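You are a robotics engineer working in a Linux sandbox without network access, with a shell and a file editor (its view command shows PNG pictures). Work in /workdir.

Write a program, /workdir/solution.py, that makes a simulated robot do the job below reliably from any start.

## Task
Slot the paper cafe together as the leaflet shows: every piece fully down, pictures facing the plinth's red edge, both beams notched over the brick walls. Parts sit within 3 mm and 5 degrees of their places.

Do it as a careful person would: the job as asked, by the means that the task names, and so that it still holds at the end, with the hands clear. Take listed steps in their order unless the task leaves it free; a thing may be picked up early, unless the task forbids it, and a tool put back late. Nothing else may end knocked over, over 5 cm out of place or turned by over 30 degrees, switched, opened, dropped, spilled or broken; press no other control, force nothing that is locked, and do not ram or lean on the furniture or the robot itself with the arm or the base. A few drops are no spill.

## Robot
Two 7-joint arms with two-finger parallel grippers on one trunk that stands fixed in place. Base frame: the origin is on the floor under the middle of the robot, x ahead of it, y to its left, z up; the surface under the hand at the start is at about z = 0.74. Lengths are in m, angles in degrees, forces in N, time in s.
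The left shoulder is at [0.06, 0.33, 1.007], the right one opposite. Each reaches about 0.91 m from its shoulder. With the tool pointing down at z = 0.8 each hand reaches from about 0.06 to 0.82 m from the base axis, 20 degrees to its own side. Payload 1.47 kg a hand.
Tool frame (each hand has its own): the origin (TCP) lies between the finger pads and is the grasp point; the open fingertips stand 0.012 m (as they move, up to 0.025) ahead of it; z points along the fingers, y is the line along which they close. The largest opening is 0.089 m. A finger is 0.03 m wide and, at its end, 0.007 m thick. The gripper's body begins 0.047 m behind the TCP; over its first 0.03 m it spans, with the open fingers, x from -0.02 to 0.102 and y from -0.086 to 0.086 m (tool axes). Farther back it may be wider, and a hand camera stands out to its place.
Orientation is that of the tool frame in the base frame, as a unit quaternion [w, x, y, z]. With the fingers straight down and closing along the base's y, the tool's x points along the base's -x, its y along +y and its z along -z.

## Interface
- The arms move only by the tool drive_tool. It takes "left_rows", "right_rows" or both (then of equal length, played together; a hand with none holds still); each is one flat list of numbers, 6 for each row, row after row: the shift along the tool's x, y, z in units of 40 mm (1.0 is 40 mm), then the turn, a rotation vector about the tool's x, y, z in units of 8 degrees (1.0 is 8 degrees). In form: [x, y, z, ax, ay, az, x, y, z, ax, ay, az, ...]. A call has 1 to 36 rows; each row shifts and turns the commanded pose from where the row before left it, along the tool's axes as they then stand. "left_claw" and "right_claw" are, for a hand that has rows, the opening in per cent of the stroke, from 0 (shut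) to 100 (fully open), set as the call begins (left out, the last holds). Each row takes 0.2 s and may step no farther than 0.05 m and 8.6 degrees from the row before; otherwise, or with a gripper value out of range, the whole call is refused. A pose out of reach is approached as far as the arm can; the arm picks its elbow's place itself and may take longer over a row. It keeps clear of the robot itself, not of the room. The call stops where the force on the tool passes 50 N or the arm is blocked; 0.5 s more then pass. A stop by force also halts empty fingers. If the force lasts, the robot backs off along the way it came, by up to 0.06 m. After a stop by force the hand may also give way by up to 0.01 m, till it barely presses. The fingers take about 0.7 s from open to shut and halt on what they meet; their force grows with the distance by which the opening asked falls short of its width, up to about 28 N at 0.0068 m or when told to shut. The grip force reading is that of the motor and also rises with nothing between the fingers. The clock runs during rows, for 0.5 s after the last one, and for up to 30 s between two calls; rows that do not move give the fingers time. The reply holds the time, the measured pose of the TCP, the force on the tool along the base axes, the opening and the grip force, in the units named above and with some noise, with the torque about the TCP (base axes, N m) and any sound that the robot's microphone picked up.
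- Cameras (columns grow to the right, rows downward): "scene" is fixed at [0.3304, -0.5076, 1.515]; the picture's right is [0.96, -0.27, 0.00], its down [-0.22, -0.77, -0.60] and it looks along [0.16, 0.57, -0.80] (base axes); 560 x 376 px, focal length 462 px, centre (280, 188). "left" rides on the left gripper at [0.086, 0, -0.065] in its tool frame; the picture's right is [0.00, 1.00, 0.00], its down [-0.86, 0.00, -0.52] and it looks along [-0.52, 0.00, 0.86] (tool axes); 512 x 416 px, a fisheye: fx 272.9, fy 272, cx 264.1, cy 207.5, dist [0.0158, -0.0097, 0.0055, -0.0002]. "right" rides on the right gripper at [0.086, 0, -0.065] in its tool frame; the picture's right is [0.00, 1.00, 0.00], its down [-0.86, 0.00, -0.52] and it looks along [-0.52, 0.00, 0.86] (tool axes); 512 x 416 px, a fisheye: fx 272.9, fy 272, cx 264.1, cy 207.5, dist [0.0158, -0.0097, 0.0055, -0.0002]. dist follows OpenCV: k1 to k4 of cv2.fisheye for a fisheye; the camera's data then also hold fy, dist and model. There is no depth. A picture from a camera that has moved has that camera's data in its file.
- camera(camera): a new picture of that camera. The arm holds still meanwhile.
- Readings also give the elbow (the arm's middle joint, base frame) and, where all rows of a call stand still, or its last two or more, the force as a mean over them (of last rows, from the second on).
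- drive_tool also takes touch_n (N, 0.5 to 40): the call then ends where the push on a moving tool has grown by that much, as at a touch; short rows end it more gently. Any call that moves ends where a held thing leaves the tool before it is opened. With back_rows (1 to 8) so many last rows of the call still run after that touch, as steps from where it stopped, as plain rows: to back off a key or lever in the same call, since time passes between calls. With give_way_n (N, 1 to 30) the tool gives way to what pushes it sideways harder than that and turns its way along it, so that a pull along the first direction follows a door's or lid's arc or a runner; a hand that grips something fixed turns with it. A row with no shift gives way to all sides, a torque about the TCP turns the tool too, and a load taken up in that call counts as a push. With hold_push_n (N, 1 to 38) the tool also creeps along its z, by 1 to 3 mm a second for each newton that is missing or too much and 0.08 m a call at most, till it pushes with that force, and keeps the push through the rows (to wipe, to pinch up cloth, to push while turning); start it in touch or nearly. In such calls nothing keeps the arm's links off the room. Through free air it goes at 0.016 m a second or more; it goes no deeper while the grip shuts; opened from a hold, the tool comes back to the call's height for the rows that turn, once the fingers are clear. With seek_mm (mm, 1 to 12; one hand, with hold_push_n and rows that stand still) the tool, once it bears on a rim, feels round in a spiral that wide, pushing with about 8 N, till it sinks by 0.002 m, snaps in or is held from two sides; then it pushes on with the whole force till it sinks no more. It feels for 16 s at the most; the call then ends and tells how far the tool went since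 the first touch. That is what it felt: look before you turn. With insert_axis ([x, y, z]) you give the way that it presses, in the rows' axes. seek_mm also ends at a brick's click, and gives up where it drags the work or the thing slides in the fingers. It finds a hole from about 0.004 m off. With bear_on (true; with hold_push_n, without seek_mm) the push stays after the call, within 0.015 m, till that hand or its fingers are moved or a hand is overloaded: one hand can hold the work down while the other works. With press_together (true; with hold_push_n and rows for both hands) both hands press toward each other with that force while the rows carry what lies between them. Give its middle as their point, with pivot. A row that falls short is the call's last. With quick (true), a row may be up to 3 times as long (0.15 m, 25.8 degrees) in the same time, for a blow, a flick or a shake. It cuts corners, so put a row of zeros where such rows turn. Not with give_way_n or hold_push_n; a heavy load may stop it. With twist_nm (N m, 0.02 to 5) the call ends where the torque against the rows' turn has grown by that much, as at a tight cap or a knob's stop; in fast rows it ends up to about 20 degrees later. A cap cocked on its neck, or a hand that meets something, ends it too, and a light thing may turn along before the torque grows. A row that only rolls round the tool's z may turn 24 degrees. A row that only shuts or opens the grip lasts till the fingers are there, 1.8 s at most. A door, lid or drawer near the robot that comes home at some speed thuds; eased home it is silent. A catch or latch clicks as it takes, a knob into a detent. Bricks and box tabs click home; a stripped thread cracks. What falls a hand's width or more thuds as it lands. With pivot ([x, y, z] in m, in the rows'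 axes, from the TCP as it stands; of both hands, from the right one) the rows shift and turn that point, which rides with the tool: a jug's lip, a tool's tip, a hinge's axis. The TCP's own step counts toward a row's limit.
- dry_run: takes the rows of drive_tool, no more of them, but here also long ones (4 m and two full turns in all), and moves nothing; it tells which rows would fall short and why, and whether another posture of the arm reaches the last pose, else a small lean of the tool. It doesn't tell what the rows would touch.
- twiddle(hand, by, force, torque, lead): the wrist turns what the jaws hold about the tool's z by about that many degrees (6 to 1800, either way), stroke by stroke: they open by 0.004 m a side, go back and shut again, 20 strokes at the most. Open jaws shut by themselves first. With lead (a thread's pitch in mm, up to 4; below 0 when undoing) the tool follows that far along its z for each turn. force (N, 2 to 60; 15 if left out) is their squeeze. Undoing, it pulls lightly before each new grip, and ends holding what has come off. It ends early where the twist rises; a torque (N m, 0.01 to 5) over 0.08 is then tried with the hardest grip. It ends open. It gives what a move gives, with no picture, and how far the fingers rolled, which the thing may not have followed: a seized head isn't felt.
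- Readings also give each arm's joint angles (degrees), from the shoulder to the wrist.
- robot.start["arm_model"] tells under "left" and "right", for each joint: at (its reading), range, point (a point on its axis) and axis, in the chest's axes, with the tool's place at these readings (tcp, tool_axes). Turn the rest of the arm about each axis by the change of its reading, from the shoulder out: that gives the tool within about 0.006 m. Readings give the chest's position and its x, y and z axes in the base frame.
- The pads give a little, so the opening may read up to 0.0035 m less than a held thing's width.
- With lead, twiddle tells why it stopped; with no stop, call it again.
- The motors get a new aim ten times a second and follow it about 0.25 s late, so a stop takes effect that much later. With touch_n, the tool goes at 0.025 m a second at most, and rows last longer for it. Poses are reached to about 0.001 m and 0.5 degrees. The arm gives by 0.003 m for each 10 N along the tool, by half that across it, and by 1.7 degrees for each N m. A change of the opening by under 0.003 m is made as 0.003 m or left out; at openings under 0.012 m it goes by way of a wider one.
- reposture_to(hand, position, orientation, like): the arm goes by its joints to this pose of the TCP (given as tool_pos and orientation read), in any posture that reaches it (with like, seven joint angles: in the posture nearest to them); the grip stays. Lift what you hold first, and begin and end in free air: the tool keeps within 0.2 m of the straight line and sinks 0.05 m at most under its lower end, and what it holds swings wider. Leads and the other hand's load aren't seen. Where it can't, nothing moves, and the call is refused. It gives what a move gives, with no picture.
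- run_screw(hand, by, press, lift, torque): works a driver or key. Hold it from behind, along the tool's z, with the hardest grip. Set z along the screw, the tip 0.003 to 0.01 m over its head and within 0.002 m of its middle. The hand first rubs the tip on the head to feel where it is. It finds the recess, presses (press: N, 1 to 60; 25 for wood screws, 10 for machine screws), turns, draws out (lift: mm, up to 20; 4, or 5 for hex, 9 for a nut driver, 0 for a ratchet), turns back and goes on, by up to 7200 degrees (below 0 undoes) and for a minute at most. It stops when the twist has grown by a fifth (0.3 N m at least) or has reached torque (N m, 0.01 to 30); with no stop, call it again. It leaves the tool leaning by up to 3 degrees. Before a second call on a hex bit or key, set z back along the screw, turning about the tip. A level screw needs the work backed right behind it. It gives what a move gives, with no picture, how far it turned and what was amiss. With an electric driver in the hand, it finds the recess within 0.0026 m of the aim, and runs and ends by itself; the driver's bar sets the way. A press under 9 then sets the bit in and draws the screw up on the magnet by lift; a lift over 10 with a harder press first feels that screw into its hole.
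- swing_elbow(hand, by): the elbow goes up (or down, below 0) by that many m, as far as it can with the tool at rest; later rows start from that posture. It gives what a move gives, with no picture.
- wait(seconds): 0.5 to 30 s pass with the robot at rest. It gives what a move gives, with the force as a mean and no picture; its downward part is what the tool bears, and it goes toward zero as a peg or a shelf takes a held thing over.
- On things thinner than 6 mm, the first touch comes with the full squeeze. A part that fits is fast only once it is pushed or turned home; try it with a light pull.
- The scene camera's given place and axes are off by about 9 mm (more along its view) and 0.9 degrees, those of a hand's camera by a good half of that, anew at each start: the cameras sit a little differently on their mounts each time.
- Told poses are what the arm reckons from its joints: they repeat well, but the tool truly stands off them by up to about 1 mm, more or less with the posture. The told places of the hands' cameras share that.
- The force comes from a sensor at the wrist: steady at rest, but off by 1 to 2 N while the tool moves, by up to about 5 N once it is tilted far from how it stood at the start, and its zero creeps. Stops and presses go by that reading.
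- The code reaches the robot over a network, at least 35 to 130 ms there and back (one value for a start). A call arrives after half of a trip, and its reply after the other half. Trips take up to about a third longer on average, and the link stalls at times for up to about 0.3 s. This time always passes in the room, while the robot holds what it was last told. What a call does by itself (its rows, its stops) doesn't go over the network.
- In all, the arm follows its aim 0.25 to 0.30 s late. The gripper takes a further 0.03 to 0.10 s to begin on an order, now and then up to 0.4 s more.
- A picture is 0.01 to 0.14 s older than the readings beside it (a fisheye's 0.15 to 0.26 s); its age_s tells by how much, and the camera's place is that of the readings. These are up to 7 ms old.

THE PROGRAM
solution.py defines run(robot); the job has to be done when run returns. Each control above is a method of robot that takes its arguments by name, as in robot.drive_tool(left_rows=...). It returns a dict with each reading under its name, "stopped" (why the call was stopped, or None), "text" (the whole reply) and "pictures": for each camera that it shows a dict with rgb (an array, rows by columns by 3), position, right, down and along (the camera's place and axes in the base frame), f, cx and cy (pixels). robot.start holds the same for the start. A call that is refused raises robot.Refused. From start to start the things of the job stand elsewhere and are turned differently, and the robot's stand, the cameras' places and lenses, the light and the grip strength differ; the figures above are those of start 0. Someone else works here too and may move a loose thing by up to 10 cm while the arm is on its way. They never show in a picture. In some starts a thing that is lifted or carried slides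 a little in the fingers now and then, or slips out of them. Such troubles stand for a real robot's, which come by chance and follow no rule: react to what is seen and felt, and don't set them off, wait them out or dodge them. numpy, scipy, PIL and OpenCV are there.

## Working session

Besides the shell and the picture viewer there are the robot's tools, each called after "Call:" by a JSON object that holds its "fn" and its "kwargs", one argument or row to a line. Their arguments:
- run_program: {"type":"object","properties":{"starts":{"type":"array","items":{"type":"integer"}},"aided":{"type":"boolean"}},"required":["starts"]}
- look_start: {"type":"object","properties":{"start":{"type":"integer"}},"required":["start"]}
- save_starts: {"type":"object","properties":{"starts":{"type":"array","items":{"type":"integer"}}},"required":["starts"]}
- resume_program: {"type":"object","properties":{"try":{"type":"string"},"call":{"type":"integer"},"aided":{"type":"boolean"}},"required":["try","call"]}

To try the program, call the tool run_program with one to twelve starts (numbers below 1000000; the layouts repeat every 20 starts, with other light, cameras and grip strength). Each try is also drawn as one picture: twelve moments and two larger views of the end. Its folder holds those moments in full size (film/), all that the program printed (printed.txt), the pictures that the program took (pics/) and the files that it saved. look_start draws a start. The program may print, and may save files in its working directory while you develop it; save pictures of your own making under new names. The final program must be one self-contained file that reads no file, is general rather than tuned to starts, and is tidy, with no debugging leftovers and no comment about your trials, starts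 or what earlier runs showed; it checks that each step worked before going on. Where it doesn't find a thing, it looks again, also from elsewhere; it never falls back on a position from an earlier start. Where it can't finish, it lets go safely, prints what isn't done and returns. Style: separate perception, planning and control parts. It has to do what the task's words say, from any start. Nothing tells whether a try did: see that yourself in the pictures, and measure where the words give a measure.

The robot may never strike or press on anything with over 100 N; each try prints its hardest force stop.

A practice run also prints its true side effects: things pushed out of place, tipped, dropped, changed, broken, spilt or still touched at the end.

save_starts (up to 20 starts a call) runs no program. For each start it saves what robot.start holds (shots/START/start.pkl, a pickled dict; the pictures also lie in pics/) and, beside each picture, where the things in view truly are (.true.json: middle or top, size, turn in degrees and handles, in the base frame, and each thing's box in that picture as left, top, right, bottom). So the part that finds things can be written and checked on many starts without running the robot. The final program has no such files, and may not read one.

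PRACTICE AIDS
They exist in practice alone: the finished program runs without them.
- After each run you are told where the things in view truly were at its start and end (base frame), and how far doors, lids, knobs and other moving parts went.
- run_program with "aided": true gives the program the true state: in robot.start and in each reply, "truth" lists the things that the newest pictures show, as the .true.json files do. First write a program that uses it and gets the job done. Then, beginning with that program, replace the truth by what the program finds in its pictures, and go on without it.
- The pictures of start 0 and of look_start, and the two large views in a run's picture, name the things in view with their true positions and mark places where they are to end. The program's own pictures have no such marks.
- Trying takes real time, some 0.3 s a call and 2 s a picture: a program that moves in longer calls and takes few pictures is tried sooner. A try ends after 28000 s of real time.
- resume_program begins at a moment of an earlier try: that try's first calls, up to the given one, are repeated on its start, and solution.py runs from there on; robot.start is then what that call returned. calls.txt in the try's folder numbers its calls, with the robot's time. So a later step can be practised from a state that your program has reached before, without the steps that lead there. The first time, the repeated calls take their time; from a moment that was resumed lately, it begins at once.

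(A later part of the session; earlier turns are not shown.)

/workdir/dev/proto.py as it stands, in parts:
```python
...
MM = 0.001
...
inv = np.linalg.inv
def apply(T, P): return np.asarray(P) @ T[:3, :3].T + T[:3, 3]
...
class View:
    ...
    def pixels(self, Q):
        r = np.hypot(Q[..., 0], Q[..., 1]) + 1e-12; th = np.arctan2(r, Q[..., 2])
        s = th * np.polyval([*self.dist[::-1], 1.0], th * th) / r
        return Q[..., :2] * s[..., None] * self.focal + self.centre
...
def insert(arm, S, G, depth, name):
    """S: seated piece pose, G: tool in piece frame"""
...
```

```bash
cd /workdir; cat dev/proto.py
```

```text
import pickle
import numpy as np
import cv2
from scipy.optimize import least_squares
from scipy.spatial.transform import Rotation
np.set_printoptions(precision=2, suppress=True, linewidth=200)
MM = 0.001

def pose(position=(0, 0, 0), turn=(0, 0, 0)):
    T = np.eye(4); T[:3, 3] = position
    T[:3, :3] = Rotation.from_rotvec(turn, degrees=True).as_matrix()
    return T
def unpose(T):
    return np.r_[T[:3, 3], Rotation.from_matrix(T[:3, :3]).as_rotvec(degrees=True)]
inv = np.linalg.inv
def apply(T, P): return np.asarray(P) @ T[:3, :3].T + T[:3, 3]
def raised(T, dz): return pose((0, 0, dz)) @ T
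def blend(A, B, k):
    d = unpose(inv(A) @ B) * k
    return A @ pose(d[:3], d[3:])
DOWN = pose(turn=(0, 180, 0))

class View:
    def __init__(self, pic, tool):
        self.rgb = pic['rgb']; self.focal = np.array([pic['f'], pic.get('fy', pic['f'])]); self.centre = np.array([pic['cx'], pic['cy']]); self.dist = pic.get('dist')
        self.told = np.eye(4); self.told[:3, :3] = Rotation.from_matrix(np.column_stack([pic['right'], pic['down'], pic['along']])).as_matrix(); self.told[:3, 3] = pic['position']
        self.tool = tool
    def pixels(self, Q):
        r = np.hypot(Q[..., 0], Q[..., 1]) + 1e-12; th = np.arctan2(r, Q[..., 2])
        s = th * np.polyval([*self.dist[::-1], 1.0], th * th) / r
        return Q[..., :2] * s[..., None] * self.focal + self.centre
    def sample(self, Q):
        uv = self.pixels(Q).astype(np.float32)
        return cv2.remap(self.rgb, uv[..., 0], uv[..., 1], cv2.INTER_LINEAR)

def corners(view, T, reach, res=0.4 * MM):
    n = int(4.5 * MM / res); s = int(reach / res)
    g = np.arange(-n, n + 1); tpl = cv2.GaussianBlur(np.outer(np.sign(g), np.sign(g)).astype(np.float32), (0, 0), 1.5)
    g = np.arange(-n - s, n + s + 1) * res
    grid = np.stack([*np.meshgrid(g, g, indexing='ij'), np.zeros((len(g), len(g)))], -1)
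    P, U = [], []
    for i in range(-3, 5):
        for j in range(-5, 6):
            c = np.array([i * 0.015, j * 0.015, 0])
            m = cv2.matchTemplate(view.sample(apply(T, grid + c)).astype(np.float32).mean(2), tpl * (-1) ** (i + j), cv2.TM_CCOEFF_NORMED)
            a, b = np.unravel_index(m.argmax(), m.shape)
            if m[a, b] < 0.88 or min(a, b) == 0 or max(a, b) == 2 * s: continue
            da = 0.5 * (m[a - 1, b] - m[a + 1, b]) / (m[a - 1, b] - 2 * m[a, b] + m[a + 1, b])
            db = 0.5 * (m[a, b - 1] - m[a, b + 1]) / (m[a, b - 1] - 2 * m[a, b] + m[a, b + 1])
            P.append(c); U.append(view.pixels(apply(T, c + [(a + da - s) * res, (b + db - s) * res, 0])))
    return np.array(P), np.array(U)

def pnp(view, T):
    best = max((corners(view, T @ pose((dx, dy, 0)), 4 * MM) for dx, dy in [(0, 0), (.007, 0), (-.007, 0), (0, .007), (0, -.007)]), key=lambda o: len(o[0]))
    P, U = best
    for it in range(2):
        r = least_squares(lambda d: (view.pixels(apply(T @ pose(d[:3], d[3:]), P)) - U).ravel(), np.zeros(6), loss='soft_l1', f_scale=0.2, x_scale=[1e-3] * 3 + [.3] * 3)
        T = T @ pose(r.x[:3], r.x[3:])
        P, U = corners(view, T, 1.6 * MM)
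    return T, P, U

class Arm:
    def __init__(self, rig, name):
        self.rig = rig; self.name = name; self.s = 1 if name == 'left' else -1
        self.resync()
    def read(self, key): return self.rig.last[f'{self.name}_{key}']
    @property
    def pose(self):
        w, x, y, z = self.read('orientation')
        T = np.eye(4); T[:3, :3] = Rotation.from_quat([x, y, z, w]).as_matrix(); T[:3, 3] = self.read('tool_pos')
        return T
    def resync(self, doubt=1.0): self.aim = self.pose; self.doubt = doubt
    def drive(self, goals, claw=None, step=0.045, still=0, contact=False, **kw):
        rows = []; at = self.aim; travel = 0
        for G in goals:
            d = unpose(inv(at) @ G); dist = np.linalg.norm(d[:3]); travel += dist
            roll = np.linalg.norm(d[3:5]) < 1e-3 and dist < 1e-6
            n = int(max(1, np.ceil(dist / step), np.ceil(np.linalg.norm(d[3:]) / 8.4)))
            A = at
            for k in range(1, n + 1):
                B = blend(A, G, k / n); d = unpose(inv(at) @ B); at = B
                rows.append(np.r_[d[:3] / 0.04, d[3:] / 8])
        rows += [np.zeros(6)] * still
        if claw is not None: kw[self.name + '_claw'] = claw
        for i in range(0, len(rows), 36):
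            r = self.rig.last = self.rig.robot.drive_tool(**{self.name + '_rows': np.ravel(rows[i:i + 36]).tolist()}, **kw)
            self.rig.calls += 1
            if r['stopped']:
                self.resync(0.1 if 'measured one' in r['stopped'] else 1.0)
                if 'as was asked' not in r['stopped']: print('  !!', self.rig.calls, r['t'], r['stopped'], self.pose[:3, 3] * 1000)
                return r['stopped']
        self.aim = at
        if not contact:
            if np.linalg.norm(self.pose[:3, 3] - at[:3, 3]) > 1.8 * MM:
                print('  off', self.name, (self.pose[:3, 3] - at[:3, 3]) * 1000, at[:3, 3] * 1000); self.resync()
            else:
                self.doubt += (travel / 0.15) ** 2; k = self.doubt / (self.doubt + 1)
                self.aim = blend(self.aim, self.pose, k); self.doubt *= 1 - k
    def look(self, tag=''):
        got = self.rig.robot.camera(camera=self.name); self.rig.calls += 1
        pic = got['pictures'][self.name]
        self.rig.shots.append(dict(pic, tag=tag, cam=self.name, reading={k: v for k, v in self.rig.last.items() if k != 'pictures'}, truth=got.get('truth')))
        return View(pic, self.pose)

class Rig:
    def __init__(self, robot):
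        self.robot = robot; self.last = robot.start; self.shots = []; self.calls = 0
        self.arms = [Arm(self, 'left'), Arm(self, 'right')]

KIT = {  # rail x, y, height, grip y, grip z, slot x, y, z, yaw
 'espresso': (30, -175, 72, 0, 48, 36, 36, -12, 0), 'dresser': (30, -265, 79, 0, 55, 36, -34, -12, 0),
 'counter': (30, 255, 59, 0, 36, 9, 20, -12, 0), 'plant': (30, 160, 65, 0, 38, 9, -52, -12, 0),
 'bluechair': (-45, 160, 54, 0, 24, -19, -37, -12, 0), 'table': (-45, 290, 50, 0, 26, -19, -2, -12, 0),
 'redchair': (-45, -165, 55, 0, 24, -19, 33, -12, 0), 'flowers': (-45, -270, 40, 0, 20, -52, 50, -12, 0),
 'chalkboard': (-45, 222, 49, 0, 26, -52, -54, -12, 0),
 'brickL': (120, 222, 112, 0, 85, 0, 80, -12, 90), 'brickR': (120, -222, 112, 0, 85, 0, -80, -12, 90), 'striped': (127, 0, 112, 0, 85, 64, 0, -12, 0),
 'bunting': (-110, 222, 27, 0, 14, 40, 0, 80, 0), 'awning': (-110, -222, 38, 0, 16, -40, 0, 80, 0)}

def home(arm): return pose((0.33, arm.s * 0.30, 1.03), (0, 0, arm.s * 30)) @ DOWN

def calibrate(arm, P0):
    obs = []
    for x, y, z, yaw, tilt in [(-.07, .09, .13, 10, -20), (.01, .0, .15, 25, 0), (-.09, .01, .12, 85, 0), (.02, .02, .12, 95, 0), (-.02, .06, .10, 110, 22),
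                               (-.03, -.02, .12, 135, -18), (-.03, .09, .13, 170, 0), (-.01, .0, .12, 200, 15)]:
        arm.drive([P0 @ pose((x, arm.s * y, z), (0, 0, arm.s * yaw)) @ pose(turn=(0, tilt, 0)) @ DOWN], claw=12, still=1)
        v = arm.look('cal'); T, P, U = pnp(v, inv(v.told) @ P0); obs.append((v, T, len(P)))
    X0 = inv(v.tool) @ v.told
    W = np.array([.25 * MM] * 3 + [.15, .15, .08])
    def f(x):
        X = X0 @ pose(x[:3], x[3:6]); Pl = P0 @ pose(x[6:9], (0, 0, x[9]))
        return np.concatenate([unpose(inv(Pl) @ v.tool @ X @ T) / W for v, T, n in obs])
    r = least_squares(f, np.zeros(10), x_scale='jac'); x = r.x
    arm.X = X0 @ pose(x[:3], x[3:6]); arm.plinth = P0 @ pose(x[6:9], (0, 0, x[9]))
    print(arm.name, 'mount', x[:3] * 1000, x[3:6], 'plinth', x[6:9] * 1000, round(x[9], 2), 'rms', np.sqrt(np.mean(r.fun.reshape(-1, 6) ** 2, 0)), [o[2] for o in obs])
    arm.drive([P0 @ pose((-0.05, 0, .2), (0, 0, arm.s * 110)) @ DOWN, home(arm)])

def refind(arm, tag):
    v = arm.look(tag); C = v.tool @ arm.X
    P, U = corners(v, inv(C) @ arm.plinth, 3 * MM)
    r = least_squares(lambda d: (v.pixels(apply(inv(C) @ arm.plinth @ pose(d[:3], (0, 0, d[3])), P)) - U).ravel(), np.zeros(4), loss='soft_l1', f_scale=0.2, x_scale='jac')
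    print('  refind', len(P), r.x[:3] * 1000, round(r.x[3], 2), round(np.sqrt(np.mean(r.fun ** 2)), 2))
    arm.plinth = arm.plinth @ pose(r.x[:3], (0, 0, r.x[3]))

def insert(arm, S, G, depth, name):
    """S: seated piece pose, G: tool in piece frame"""
    def where(): return (inv(S) @ arm.pose @ inv(G))[:3, 3] * 1000
    log = []
    for dx in (0, 0.5, -0.5, 1.0, -1.0, 0.25, -0.25, 1.5, -1.5, 0.75, -0.75):
        at = lambda z: S @ pose((dx * MM, 0, z * MM)) @ G
        arm.drive([at(depth + 2.5)], step=0.02)
        stop = arm.drive([at(depth - 4)], step=1.3 * MM, touch_n=4, contact=True)
        log.append(where())
        if not stop or where()[2] < depth - 2.5:
            stop = arm.drive([at(-2)], step=2 * MM, touch_n=5, contact=True)
            log.append(where())
            if where()[2] < 1.5: break
    print(name, 'pokes', *log, 'F', arm.read('force'), 'call', arm.rig.calls)

def run(robot):
    rig = Rig(robot)
    t = [t for t in robot.start['truth'] if 'plinth' in t['name']][0]
    P0 = pose(np.array(t['centre']) + [0, 0, 0.008])
    for arm in sorted(rig.arms, key=lambda a: a.read('joint angles')[6]):
        H = home(arm); x, y, z, w = Rotation.from_matrix(H[:3, :3]).as_quat()
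        rig.last = robot.reposture_to(hand=arm.name, position=H[:3, 3].tolist(), orientation=[w, x, y, z], like=[20, -30, -10, 135, 0, 70, -130]); arm.resync(); rig.calls += 1
    for arm in rig.arms: calibrate(arm, P0)
    for name, (rx, ry, h, gy, gz, sx, sy, sz, syaw) in KIT.items():
        def reach(a): return max(np.linalg.norm(apply(P0, np.array(q) * MM)[:2] - [0.06, a.s * 0.33]) for q in ((rx, ry, 0), (sx, sy, 0)))
        arm, other = sorted(rig.arms, key=lambda a: reach(a) - 0.02 * a.s * np.sign(ry))
        G = pose((0, gy * MM, (gz + 25) * MM), (0, 0, arm.s * 90)) @ DOWN
        Rl = arm.plinth @ pose((rx * MM, ry * MM, -0.016)); S = arm.plinth @ pose(np.array([sx, sy, sz]) * MM, (0, 0, arm.s * syaw))
        top = lambda T, z: raised(T, arm.plinth[2, 3] + z - T[2, 3])
        clear = 0.12 if h > 100 or sz > 0 else 0.08
        if np.linalg.norm(other.pose[:3, 3] - home(other)[:3, 3]) > 0.01: other.drive([raised(other.aim, 0.04), home(other)])
        arm.drive([top(Rl, 0.13) @ G, raised(Rl, h * MM - gz * MM + 0.01) @ G], claw=12)
        arm.drive([Rl @ G], step=0.015)
        arm.drive([], claw=0, still=3, contact=True)
        depth = 12 if sz < 0 else 20
        hover = raised(S, (depth + 10) * MM)
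        stop = arm.drive([raised(Rl, 0.02) @ G], step=0.01) or arm.drive([top(Rl, clear) @ G, top(S, clear) @ G, hover @ G])
        if stop or arm.read('finger_gap') < 0.002:
            print(name, 'LOST'); arm.look(name + '_lost'); arm.drive([top(arm.aim, 0.25)]); arm.look(name + '_lost')
            print([(t['name'], t['centre'], t['yaw'], t['tilt']) for t in rig.shots[-1]['truth'] if t['tilt'] != 0 or abs(t['yaw'] + 90) > 2]); continue
        a = other.s * (45 if syaw else 15)
        aimp = apply(P0, (sx * MM, sy * MM, 0))
        cam = aimp + [-0.225 * np.cos(np.radians(a)), 0.225 * np.sin(np.radians(a)), 0.13 if sz < 0 else 0.17]
        O = pose(cam, (0, 0, -a * 0.6)) @ pose(turn=(0, -28, 0)) @ DOWN @ pose((-0.086, 0, 0.064))
        other.drive([raised(O, 0.04), O], claw=100, still=1)
        other.look(name); refind(arm, name + '_own')
        S = arm.plinth @ pose(np.array([sx, sy, sz]) * MM, (0, 0, arm.s * syaw))
        near = min(rig.shots[-2]['truth'], key=lambda t: np.linalg.norm(t['centre'] - apply(arm.pose @ inv(G), (0, 0, h * MM / 2))))
        print('  inhand', near['name'], apply(G @ inv(arm.pose), near['centre']) * 1000 - [0, 0, h / 2], near['tilt'])
        insert(arm, S, G, depth, name)
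        arm.drive([], claw=12, still=3, contact=True)
        arm.drive([raised(arm.aim, 0.04)], step=0.02)
        arm.drive([top(arm.aim, 0.22)])
        other.look(name + '_done')
        arm.drive([home(arm)])
    pickle.dump(rig.shots, open('shots.pkl', 'wb'))
```

View /workdir/runs/009_start10/film.png

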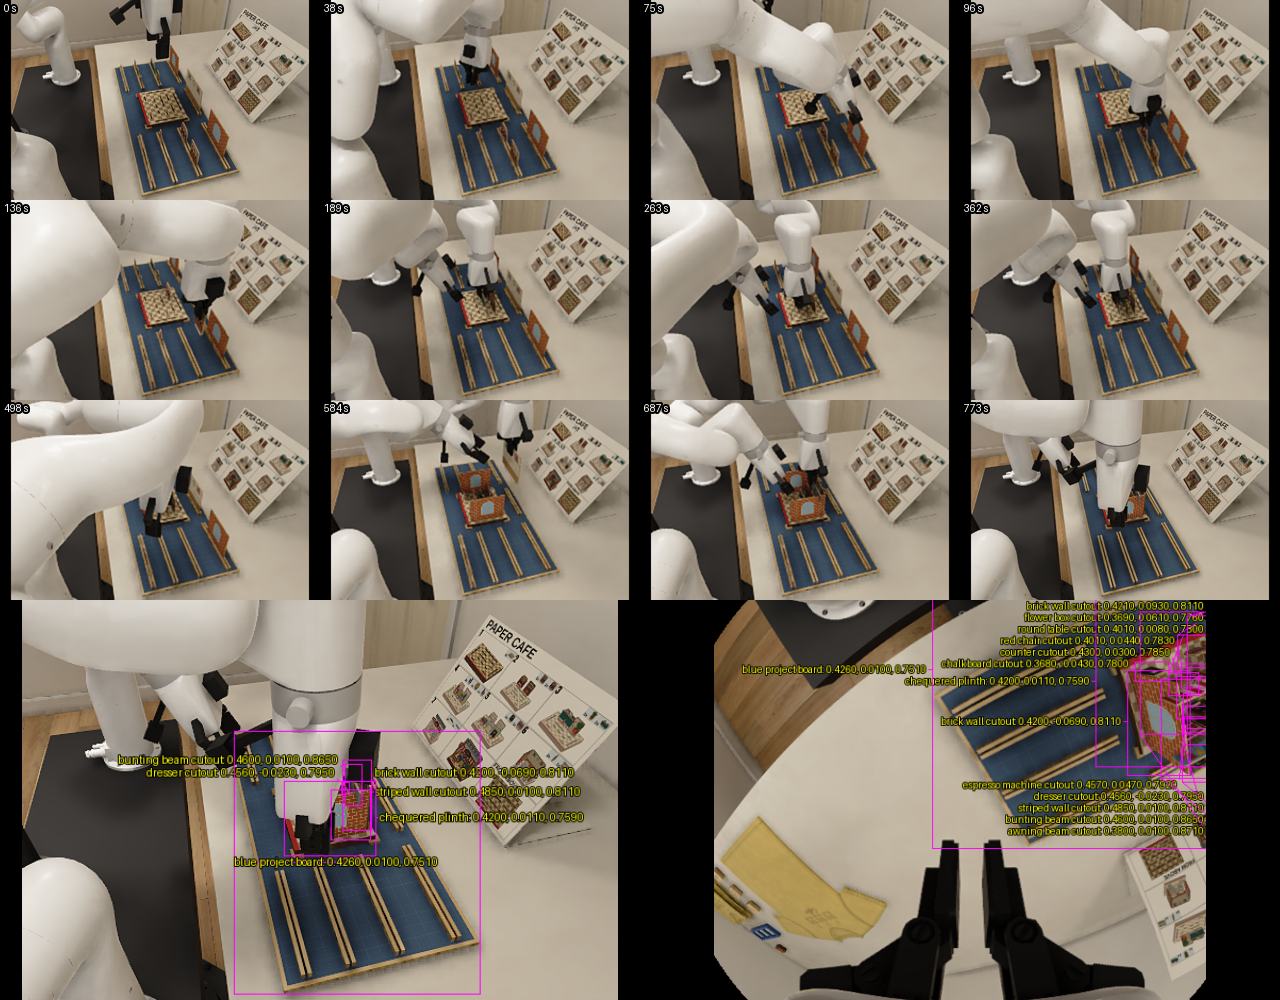

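```bash
cd /workdir; cat runs/009_start10/printed.txt | cut -c1-260; diff dev/proto.py dev/ex5.py; cat dev/base.py
```

```text
left mount [-1.24  3.74  2.83] [0.25 0.04 0.28] plinth [-0.45  0.1   0.45] -0.06 rms [0.91 0.46 1.07 0.55 0.59 0.57] [54, 62, 60, 64, 60, 60, 64, 56]
right mount [-1.   -3.44 -0.24] [-0.24 -0.06  0.05] plinth [-0.05 -0.21 -1.11] 0.07 rms [0.94 0.53 0.88 0.69 0.45 0.48] [59, 62, 59, 66, 62, 62, 63, 56]
  off left [ 1.37 -1.12  0.66] [299.73 249.32 845.34]
  off left [-1.73  1.12 -0.34] [294.73 214.68 845.34]
  refind 45 [ 0.53  0.09 -0.26] -0.08 0.23
  inhand espresso machine cutout [-0.15  0.55  1.9 ] 0
espresso pokes [0.01 0.42 9.17] [-0.39  0.32  0.47] F [-0.6, 0.2, 0.8] call 114
  off right [ 0.77 -1.68  0.07] [ 450.43 -255.12  863.63]
  off left [-0.79 -0.08 -2.04] [423.29  15.48 994.74]
  refind 52 [ 0.1  -0.24  0.33] 0.07 0.25
  inhand dresser cutout [0.21 0.9  0.9 ] 0
dresser pokes [-0.23  0.    8.54] [0.27 0.1  0.34] F [-0.4, 0.1, 0.3] call 140
  off right [-1.19  0.62 -1.94] [423.29  15.48 994.74]
  refind 37 [0.77 0.04 0.37] 0.2 0.27
  inhand counter cutout [-0.3  0.1 -0.7] 0
counter pokes [0.43 0.13 8.58] [ 0.53 -0.07  0.58] F [-0.3, 0.2, 0.4] call 165
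  off left [-0.9 -1.5  1.3] [ 330.  300. 1030.]
  off right [ 1.11 -0.28 -2.44] [423.29  15.48 994.74]
  refind 24 [0.19 0.36 0.09] -0.08 0.17
  inhand pot plant cutout [-0.  -0.7 -1.3] 0
plant pokes [-0.06 -0.41  8.09] [ 0.14 -0.51  0.69] F [-0.1, 0.1, 0.5] call 191
  refind 19 [-0.11 -0.22  0.19] 0.05 0.3
  inhand blue chair cutout [-0.5  -0.67 -4.1 ] 1
bluechair pokes [-0.07  0.89  7.9 ] [-0.07  0.19  4.2 ] [ 0.83 -0.11 12.5 ] [ 0.06 -0.2  13.1 ] [ 0.69 -0.31  8.  ] [ 0.83 -0.21  4.1 ] [-0.97  0.09  7.8 ] [-0.77 -0.01  4.1 ] [0.13 0.49 7.7 ] [0.13 0.09 4.  ] [0.33 0.09 8.1 ] [-0.17  0.09  3.9 ] [ 1.06 -0.16 
  off right [ 0.26 -1.24 -1.67] [288.34 -33.66 880.87]
  refind 25 [-0.59 -0.62 -0.1 ] -0.06 0.26
  inhand round table cutout [-0.3 -0.6 -3. ] 0
table pokes [-0.02 -0.05  7.9 ] [-0.02 -0.45  2.8 ] [0.58 0.3  7.4 ] [0.48 0.3  2.7 ] [-0.22 -0.    8.3 ] [-0.22 -0.3   2.8 ] [ 0.47 -0.29  7.9 ] [ 0.67 -0.55  3.  ] [-0.24 -0.26  8.  ] [-0.57 -0.04  2.7 ] [0.1  0.33 8.  ] [0.33 0.5  2.8 ] [-0.35 -0.46  8.  ] 
  off left [ 1.5  1.  -0.5] [ 330.  300. 1030.]
  off left [ 0.51 -0.68 -1.94] [423.29  15.48 994.74]
  refind 22 [-0.32 -0.45  0.08] 0.06 0.33
  inhand red chair cutout [0.22 0.77 1.  ] 0
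redchair pokes [-0.13 -0.25  9.06] [-0.03 -0.15  9.26] [ 0.01 -0.39  9.06] [ 0.01 -0.29  9.16] [ 0.18  0.49 10.06] [ 0.91 -0.29 11.46] [-0.89 -0.39  8.96] [-0.69 -0.29  0.26] F [-0.8, -1.1, 3.3] call 335
  off left [ 1.21 -0.08 -1.74] [423.29  15.48 994.74]
  refind 19 [-0.49  0.14  0.12] -0.04 0.32
  inhand flower box cutout [-0.26  1.47  0.5 ] 0
flowers pokes [-0.26 -0.29  7.84] [-0.05  0.11  0.64] F [-0.6, 0.2, 0.6] call 361
  refind 17 [-0.21  0.41  0.39] 0.11 0.2
  inhand chalkboard cutout [-0.24  1.14 -1.8 ] 0
chalkboard pokes [ 0.39 -1.02  9.31] [ 0.12 -0.35  0.31] F [0.3, 0.6, 4.2] call 386
  off left [1.7 0.9 0.6] [ 520.   -0. 1004.]
  off right [ 0.21  0.32 -2.64] [423.29  15.48 994.74]
  off left [-1.39 -1.27  0.01] [419.39  90.07 888.39]
  refind 16 [ 0.66  0.69 -0.66] -0.04 0.26
  inhand brick wall cutout [-0.22 -0.01 -1.4 ] 0
brickL pokes [-0.4  -0.12  7.77] [-0.62 -0.62  1.28] F [-0.4, 0.0, 0.6] call 412
  refind 7 [-0.46  1.24 -1.23] -0.09 0.26
  inhand brick wall cutout [0.2  1.89 1.2 ] 0
brickR pokes [ 0.15 -0.31  7.46] [-0.23 -0.67  1.26] F [-0.8, -0.1, 0.9] call 437
  refind 5 [-0.24 -0.27 -0.18] -0.32 0.2
  inhand striped wall cutout [-0.46  0.3  -1.2 ] 0
striped pokes [-1.25 -0.27 12.15] [0.37 0.03 8.85] [ 0.88 -0.06  0.65] F [-0.8, -0.1, 3.0] call 464
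  off left [-1.4 -1.3 -0.1] [ 330.  300. 1030.]
  off right [-0.99 -0.38 -1.94] [423.29  15.48 994.74]
  refind 15 [1.11 0.03 0.46] 0.19 0.28
  inhand bunting beam cutout [-0.07 -1.5  -0.7 ] 0
bunting pokes [ 0.45  0.2  16.29] [0.41 0.17 4.39] [ 0.17 -0.42 15.59] [ 0.58 -0.39  3.69] [-0.18  0.13 15.99] [-0.48 -0.06  4.09] [ 1.35  0.   15.89] [ 0.71 -0.34  3.79] [-0.94 -0.12 15.79] [-0.43 -0.2   3.89] [ 0.26  0.41 16.09] [ 0.26 -0.4   3.89] [ 0.26  0
  off left [ -0.26   4.14 -11.04] [ 424.16    5.46 1019.74]
  off left [ 0.71 25.28  3.86] [ 423.29  -15.48 1004.74]
  off left [-1.74  0.74 -1.77] [267.34  51.66 920.87]
  refind 23 [ 1.37 -0.83 -0.36] -0.39 0.32
  inhand awning beam cutout [-0.47 -0.73  2.4 ] 0
awning pokes [ 0.12  0.79 16.22] [0.46 0.67 9.22] [ 0.94  0.28 16.02] [0.36 0.22 8.52] [ 0.17 -0.48 16.02] [0.41 0.2  7.12] [ 0.43  0.56 15.82] [0.22 0.81 4.82] [-0.42  0.22 15.52] [-0.56  0.42  4.62] [ 0.37 -0.18 15.12] [0.72 0.93 4.92] [-0.23 -0.11 15.12] [0
166a167,176
>     def lookat(arm, cam, tilt, tag, yaw=0):
>         O = pose(cam, (0, 0, yaw)) @ pose(turn=(0, tilt, 0)) @ DOWN @ pose((-0.086, 0, 0.064))
>         arm.drive([O], claw=100, still=1); arm.look(tag)
>         rig.shots[-1]['X'] = arm.X; rig.shots[-1]['plinth'] = arm.plinth
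>     for arm in rig.arms:
>         for name, (rx, ry, h, gy, gz, sx, sy, sz, syaw) in sorted(KIT.items(), key=lambda k: (-k[1][0], k[1][1])):
>             if (ry > 0) != (arm.s > 0): continue
>             p = apply(P0, (rx * MM, ry * MM, 0)); d = 0.14 if h > 100 else 0.115; z = {120: .165, 127: .165, 30: .115, -45: .10, -110: .10}[rx]
>             lookat(arm, p + [-d, 0.01, z], -25, name + '_rail', 4); lookat(arm, p + [-d - 0.005, -0.01, z], -25, name + '_rail', -4)
>         arm.drive([raised(arm.aim, 0.1), home(arm)])
180c190,197
<         stop = arm.drive([raised(Rl, 0.02) @ G], step=0.01) or arm.drive([top(Rl, clear) @ G, top(S, clear) @ G, hover @ G])
---
>         arm.drive([raised(Rl, 0.02) @ G], step=0.01); arm.drive([top(Rl, 0.13) @ G])
>         far = 0.175 if h < 100 and sz < 0 else 0.2
>         show = pose((0.32 + far, 0.0, 0.95 - h * MM / 2))
>         arm.drive([show @ G])
>         for dy, dz, yaw in ((0.03, 0.02, -8), (0.0, 0.045, 3), (-0.03, 0.03, 8)):
>             lookat(other, (0.32, dy, 0.95 + dz), -50, name + '_show', yaw); rig.shots[-1]['piece'] = arm.pose @ inv(G)
>         other.drive([home(other)])
>         stop = False or arm.drive([top(S, 0.125) @ G, hover @ G])
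import pickle
import numpy as np
import cv2
from scipy.spatial.transform import Rotation as Rot

def quat_to_R(q):
    return Rot.from_quat([q[1], q[2], q[3], q[0]]).as_matrix()

def R_to_quat(R):
    x, y, z, w = Rot.from_matrix(R).as_quat()
    return [w, x, y, z]

def rz(deg):
    return Rot.from_euler('z', deg, degrees=True).as_matrix()
def ry(deg):
    return Rot.from_euler('y', deg, degrees=True).as_matrix()
def rx(deg):
    return Rot.from_euler('x', deg, degrees=True).as_matrix()

DOWN = np.diag([-1.0, 1.0, -1.0])
CAM_T = np.array([0.086, 0, -0.065])
CAM_R = np.array([[0, 1, 0], [-0.856, 0, -0.517], [-0.517, 0, 0.856]]).T

def project(pic, P):
    P = np.asarray(P, float)
    R = np.array([pic['right'], pic['down'], pic['along']], float)
    Q = (P - np.asarray(pic['position'])) @ R.T
    if pic.get('model') == 'fisheye':
        r = np.hypot(Q[..., 0], Q[..., 1]) + 1e-12
        th = np.arctan2(r, Q[..., 2])
        k = pic['dist']; t2 = th * th
        s = th * (1 + t2 * (k[0] + t2 * (k[1] + t2 * (k[2] + t2 * k[3])))) / r
        return np.stack([pic['f'] * Q[..., 0] * s + pic['cx'], pic['fy'] * Q[..., 1] * s + pic['cy']], -1)
    return np.stack([pic['f'] * Q[..., 0] / Q[..., 2] + pic['cx'], pic['f'] * Q[..., 1] / Q[..., 2] + pic['cy']], -1)

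def rays(pic, uv):
    uv = np.asarray(uv, float)
    R = np.array([pic['right'], pic['down'], pic['along']], float)
    x = (uv[..., 0] - pic['cx']) / pic['f']; y = (uv[..., 1] - pic['cy']) / pic.get('fy', pic['f'])
    if pic.get('model') == 'fisheye':
        td = np.hypot(x, y) + 1e-12; th = td.copy(); k = pic['dist']
        for _ in range(8):
            t2 = th * th
            th = td / (1 + t2 * (k[0] + t2 * (k[1] + t2 * (k[2] + t2 * k[3]))))
        d = np.stack([x / td * np.sin(th), y / td * np.sin(th), np.cos(th)], -1)
    else:
        d = np.stack([x, y, np.ones_like(x)], -1); d /= np.linalg.norm(d, axis=-1, keepdims=True)
    return d @ R

def triangulate(obs):
    A = np.zeros((3, 3)); b = np.zeros(3)
    for pic, uv in obs:
        d = rays(pic, uv); M = np.eye(3) - np.outer(d, d)
        A += M; b += M @ np.asarray(pic['position'])
    return np.linalg.solve(A, b)

def rectify(pic, origin, ex, ey, w, h, res, interp=cv2.INTER_CUBIC):
    u, v = np.meshgrid(np.arange(int(round(w / res))) * res, np.arange(int(round(h / res))) * res)
    P = np.asarray(origin) + u[..., None] * np.asarray(ex) + v[..., None] * np.asarray(ey)
    uv = project(pic, P).astype(np.float32)
    return cv2.remap(pic['rgb'], uv[..., 0], uv[..., 1], interp)

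class Bot:
    def __init__(self, robot):
        self.r = robot; self.last = robot.start; self.shots = []; self.cmd = {}; self.quiet = False
    def pose(self, hand):
        return np.array(self.last[hand + '_tool_pos']), quat_to_R(self.last[hand + '_orientation'])
    def rows(self, p0, R0, p1, R1, step=0.04, turn=8.0):
        rv = Rot.from_matrix(R0.T @ R1).as_rotvec()
        n = int(max(1, np.ceil(np.linalg.norm(p1 - p0) / step), np.ceil(np.degrees(np.linalg.norm(rv)) / turn)))
        out = []; R = R0
        dR = Rot.from_rotvec(rv / n).as_matrix()
        for i in range(n):
            out.append(list(R.T @ (p1 - p0) / n / 0.04) + list(np.degrees(rv / n) / 8))
            R = R @ dR
        return out
    def go(self, hand, p, R, claw=None, step=0.04, still=0, **kw):
        p0, R0 = self.cmd.get(hand) or self.pose(hand)
        p = np.array(p, float); self.cmd[hand] = (p, R)
        rows = self.rows(p0, R0, np.array(p, float), R, step) + [[0] * 6] * still
        while rows:
            a = {hand + '_rows': [float(x) for r in rows[:36] for x in r]}
            if claw is not None: a[hand + '_claw'] = claw
            self.last = self.r.drive_tool(**a, **kw); rows = rows[36:]
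            if self.last['stopped']: print('stopped', self.last['stopped']); self.cmd.pop(hand); break
        q, Q = self.pose(hand)
        if not self.quiet or np.linalg.norm(q - p) > 0.002: print(hand, 'go', np.round(p, 4), 'err mm', np.round((q - p) * 1000, 1), 'deg', np.round(np.degrees(Rot.from_matrix(Q @ R.T).as_rotvec()), 2), self.last[hand + '_joint angles'], 'F', self.last[hand + '_force'], 'gap', self.last[hand + '_finger_gap'], self.last[hand + '_grasp_force'], 't', self.last['t'])
        return self.last
    def shot(self, cam, tag=''):
        got = self.r.camera(camera=cam)
        pic = dict(got['pictures'][cam]); pic['tag'] = tag; pic['cam'] = cam
        pic['reading'] = {k: v for k, v in self.last.items() if k != 'pictures'}
        self.shots.append(pic)
        return pic
    def look(self, hand, campos, R, tag='', claw=None):
        self.go(hand, np.array(campos) - R @ CAM_T, R, claw, still=2)
        return self.shot(hand, tag)
    def save(self):
        pickle.dump(self.shots, open('shots.pkl', 'wb'))

KIT = {  # rail x, y, width, height, slot x, y
 'espresso': (0.03, -0.175, .051, .072, .036, .036), 'dresser': (0.03, -0.265, .053, .079, .036, -.034),
 'counter': (0.03, 0.255, .080, .059, .009, .020), 'plant': (0.03, 0.16, .031, .065, .009, -.052),
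 'bluechair': (-0.045, 0.16, .024, .054, -.019, -.037), 'table': (-0.045, 0.29, .037, .050, -.019, -.002),
 'redchair': (-0.045, -0.165, .025, .055, -.019, .033), 'flowers': (-0.045, -0.27, .039, .040, -.052, .050),
 'chalkboard': (-0.045, 0.222, .031, .049, -.052, -.054), 'striped': (0.127, 0.0, .148, .112, .064, 0),
 'brickR': (0.12, -0.222, .12, .112, 0, -.08), 'brickL': (0.12, 0.222, .12, .112, 0, .08),
 'bunting': (-0.11, 0.222, .182, .027, .04, 0), 'awning': (-0.11, -0.222, .182, .038, -.04, 0)}
```

View /workdir/start0/pics/000_scene.png

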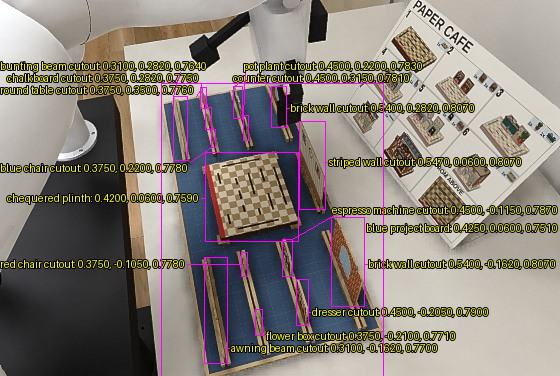

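```bash
cd /workdir; cat > dev/t1.py <<'E'
import sys; sys.path.insert(0,'dev')
from proto import *
S=pickle.load(open('runs/009_start10/shots.pkl','rb'))
ims=[s['rgb'][::-1,::-1] for s in S if s['tag'].endswith('_show')]
print(len(ims))
sel=ims[1::3]
W=np.vstack([np.hstack(sel[i:i+4]+[np.zeros_like(sel[0])]*(4-len(sel[i:i+4]))) for i in range(0,14,4)])
cv2.imwrite('view/show.png',W[...,::-1])
E
python dev/t1.py
```

```text
42
```

View /workdir/view/show.png

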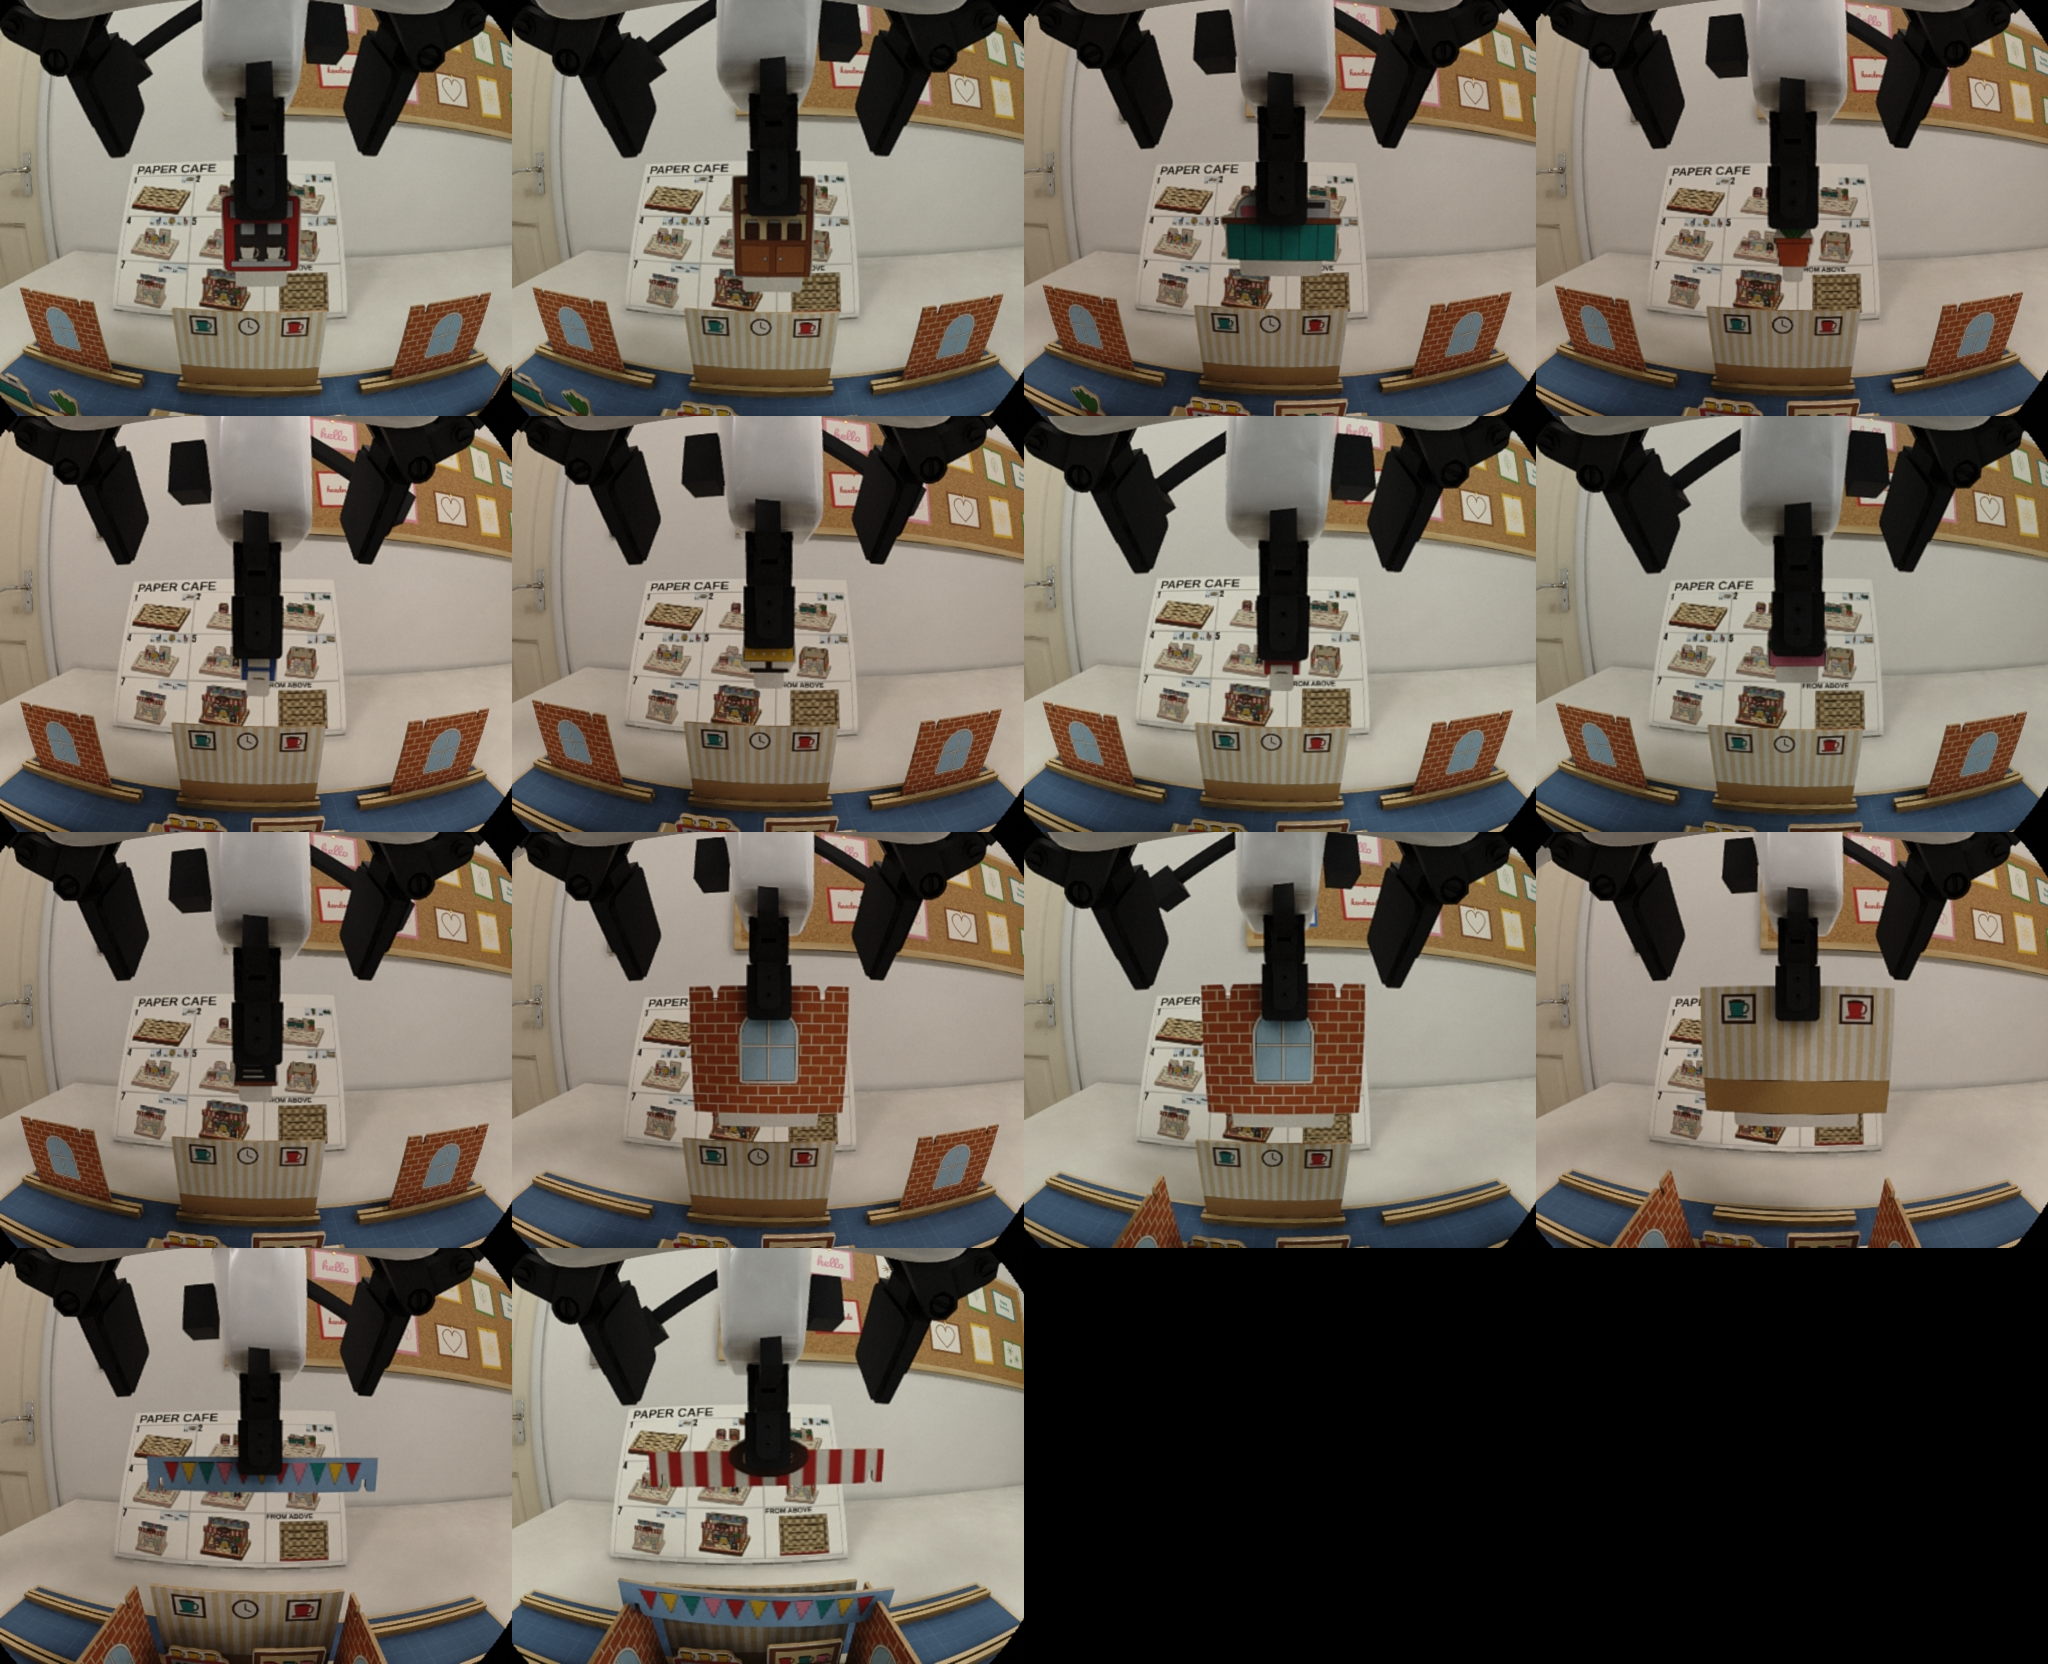

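```bash
cd /workdir; cat > dev/t2.py <<'E'
import sys; sys.path.insert(0,'dev')
from proto import *
S=pickle.load(open('runs/009_start10/shots.pkl','rb'))
def tool(s):
    r=s['reading']; w,x,y,z=r[s['cam']+'_orientation']; T=np.eye(4); T[:3,:3]=Rotation.from_quat([x,y,z,w]).as_matrix(); T[:3,3]=r[s['cam']+'_tool_pos']; return T
def rect(s,P,w,z0,z1,res=0.25,x=-1.5):
    v=View(s,tool(s)); C=v.tool@s['X']
    ys=np.arange(w/2,-w/2-1e-6,-res); zs=np.arange(z1,z0-1e-6,-res)
    Y,Z=np.meshgrid(ys,zs); G=np.stack([np.full_like(Y,x),Y,Z],-1)*MM
    uv=v.pixels(apply(inv(C)@P,G)).astype(np.float32)
    return cv2.remap(v.rgb,uv[...,0],uv[...,1],cv2.INTER_CUBIC)
if __name__=='__main__':
    rows=[]
    for n,z0,z1 in (('bunting',-8,45),('awning',-8,45),('brickL',80,120)):
        for s in [s for s in S if s['tag']==n+'_show'][:3]:
            im=rect(s,s['piece'],200,z0,z1,0.125).copy()
            im=np.clip(im*1.6,0,255).astype(np.uint8)
            for z in range(z0//5*5+5,z1,5):
                y=int((z1-z)/0.125); cv2.line(im,(0,y),(30,y),(255,255,0),1); cv2.putText(im,str(z),(32,y+4),0,0.4,(255,255,0))
                cv2.line(im,(1570,y),(1600,y),(255,255,0),1)
            rows.append(im)
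    cv2.imwrite('view/beams.png',np.vstack([rows[1],rows[4],rows[7],rows[0]])[...,::-1])
E
python dev/t2.py
```

```text
(no output)
```

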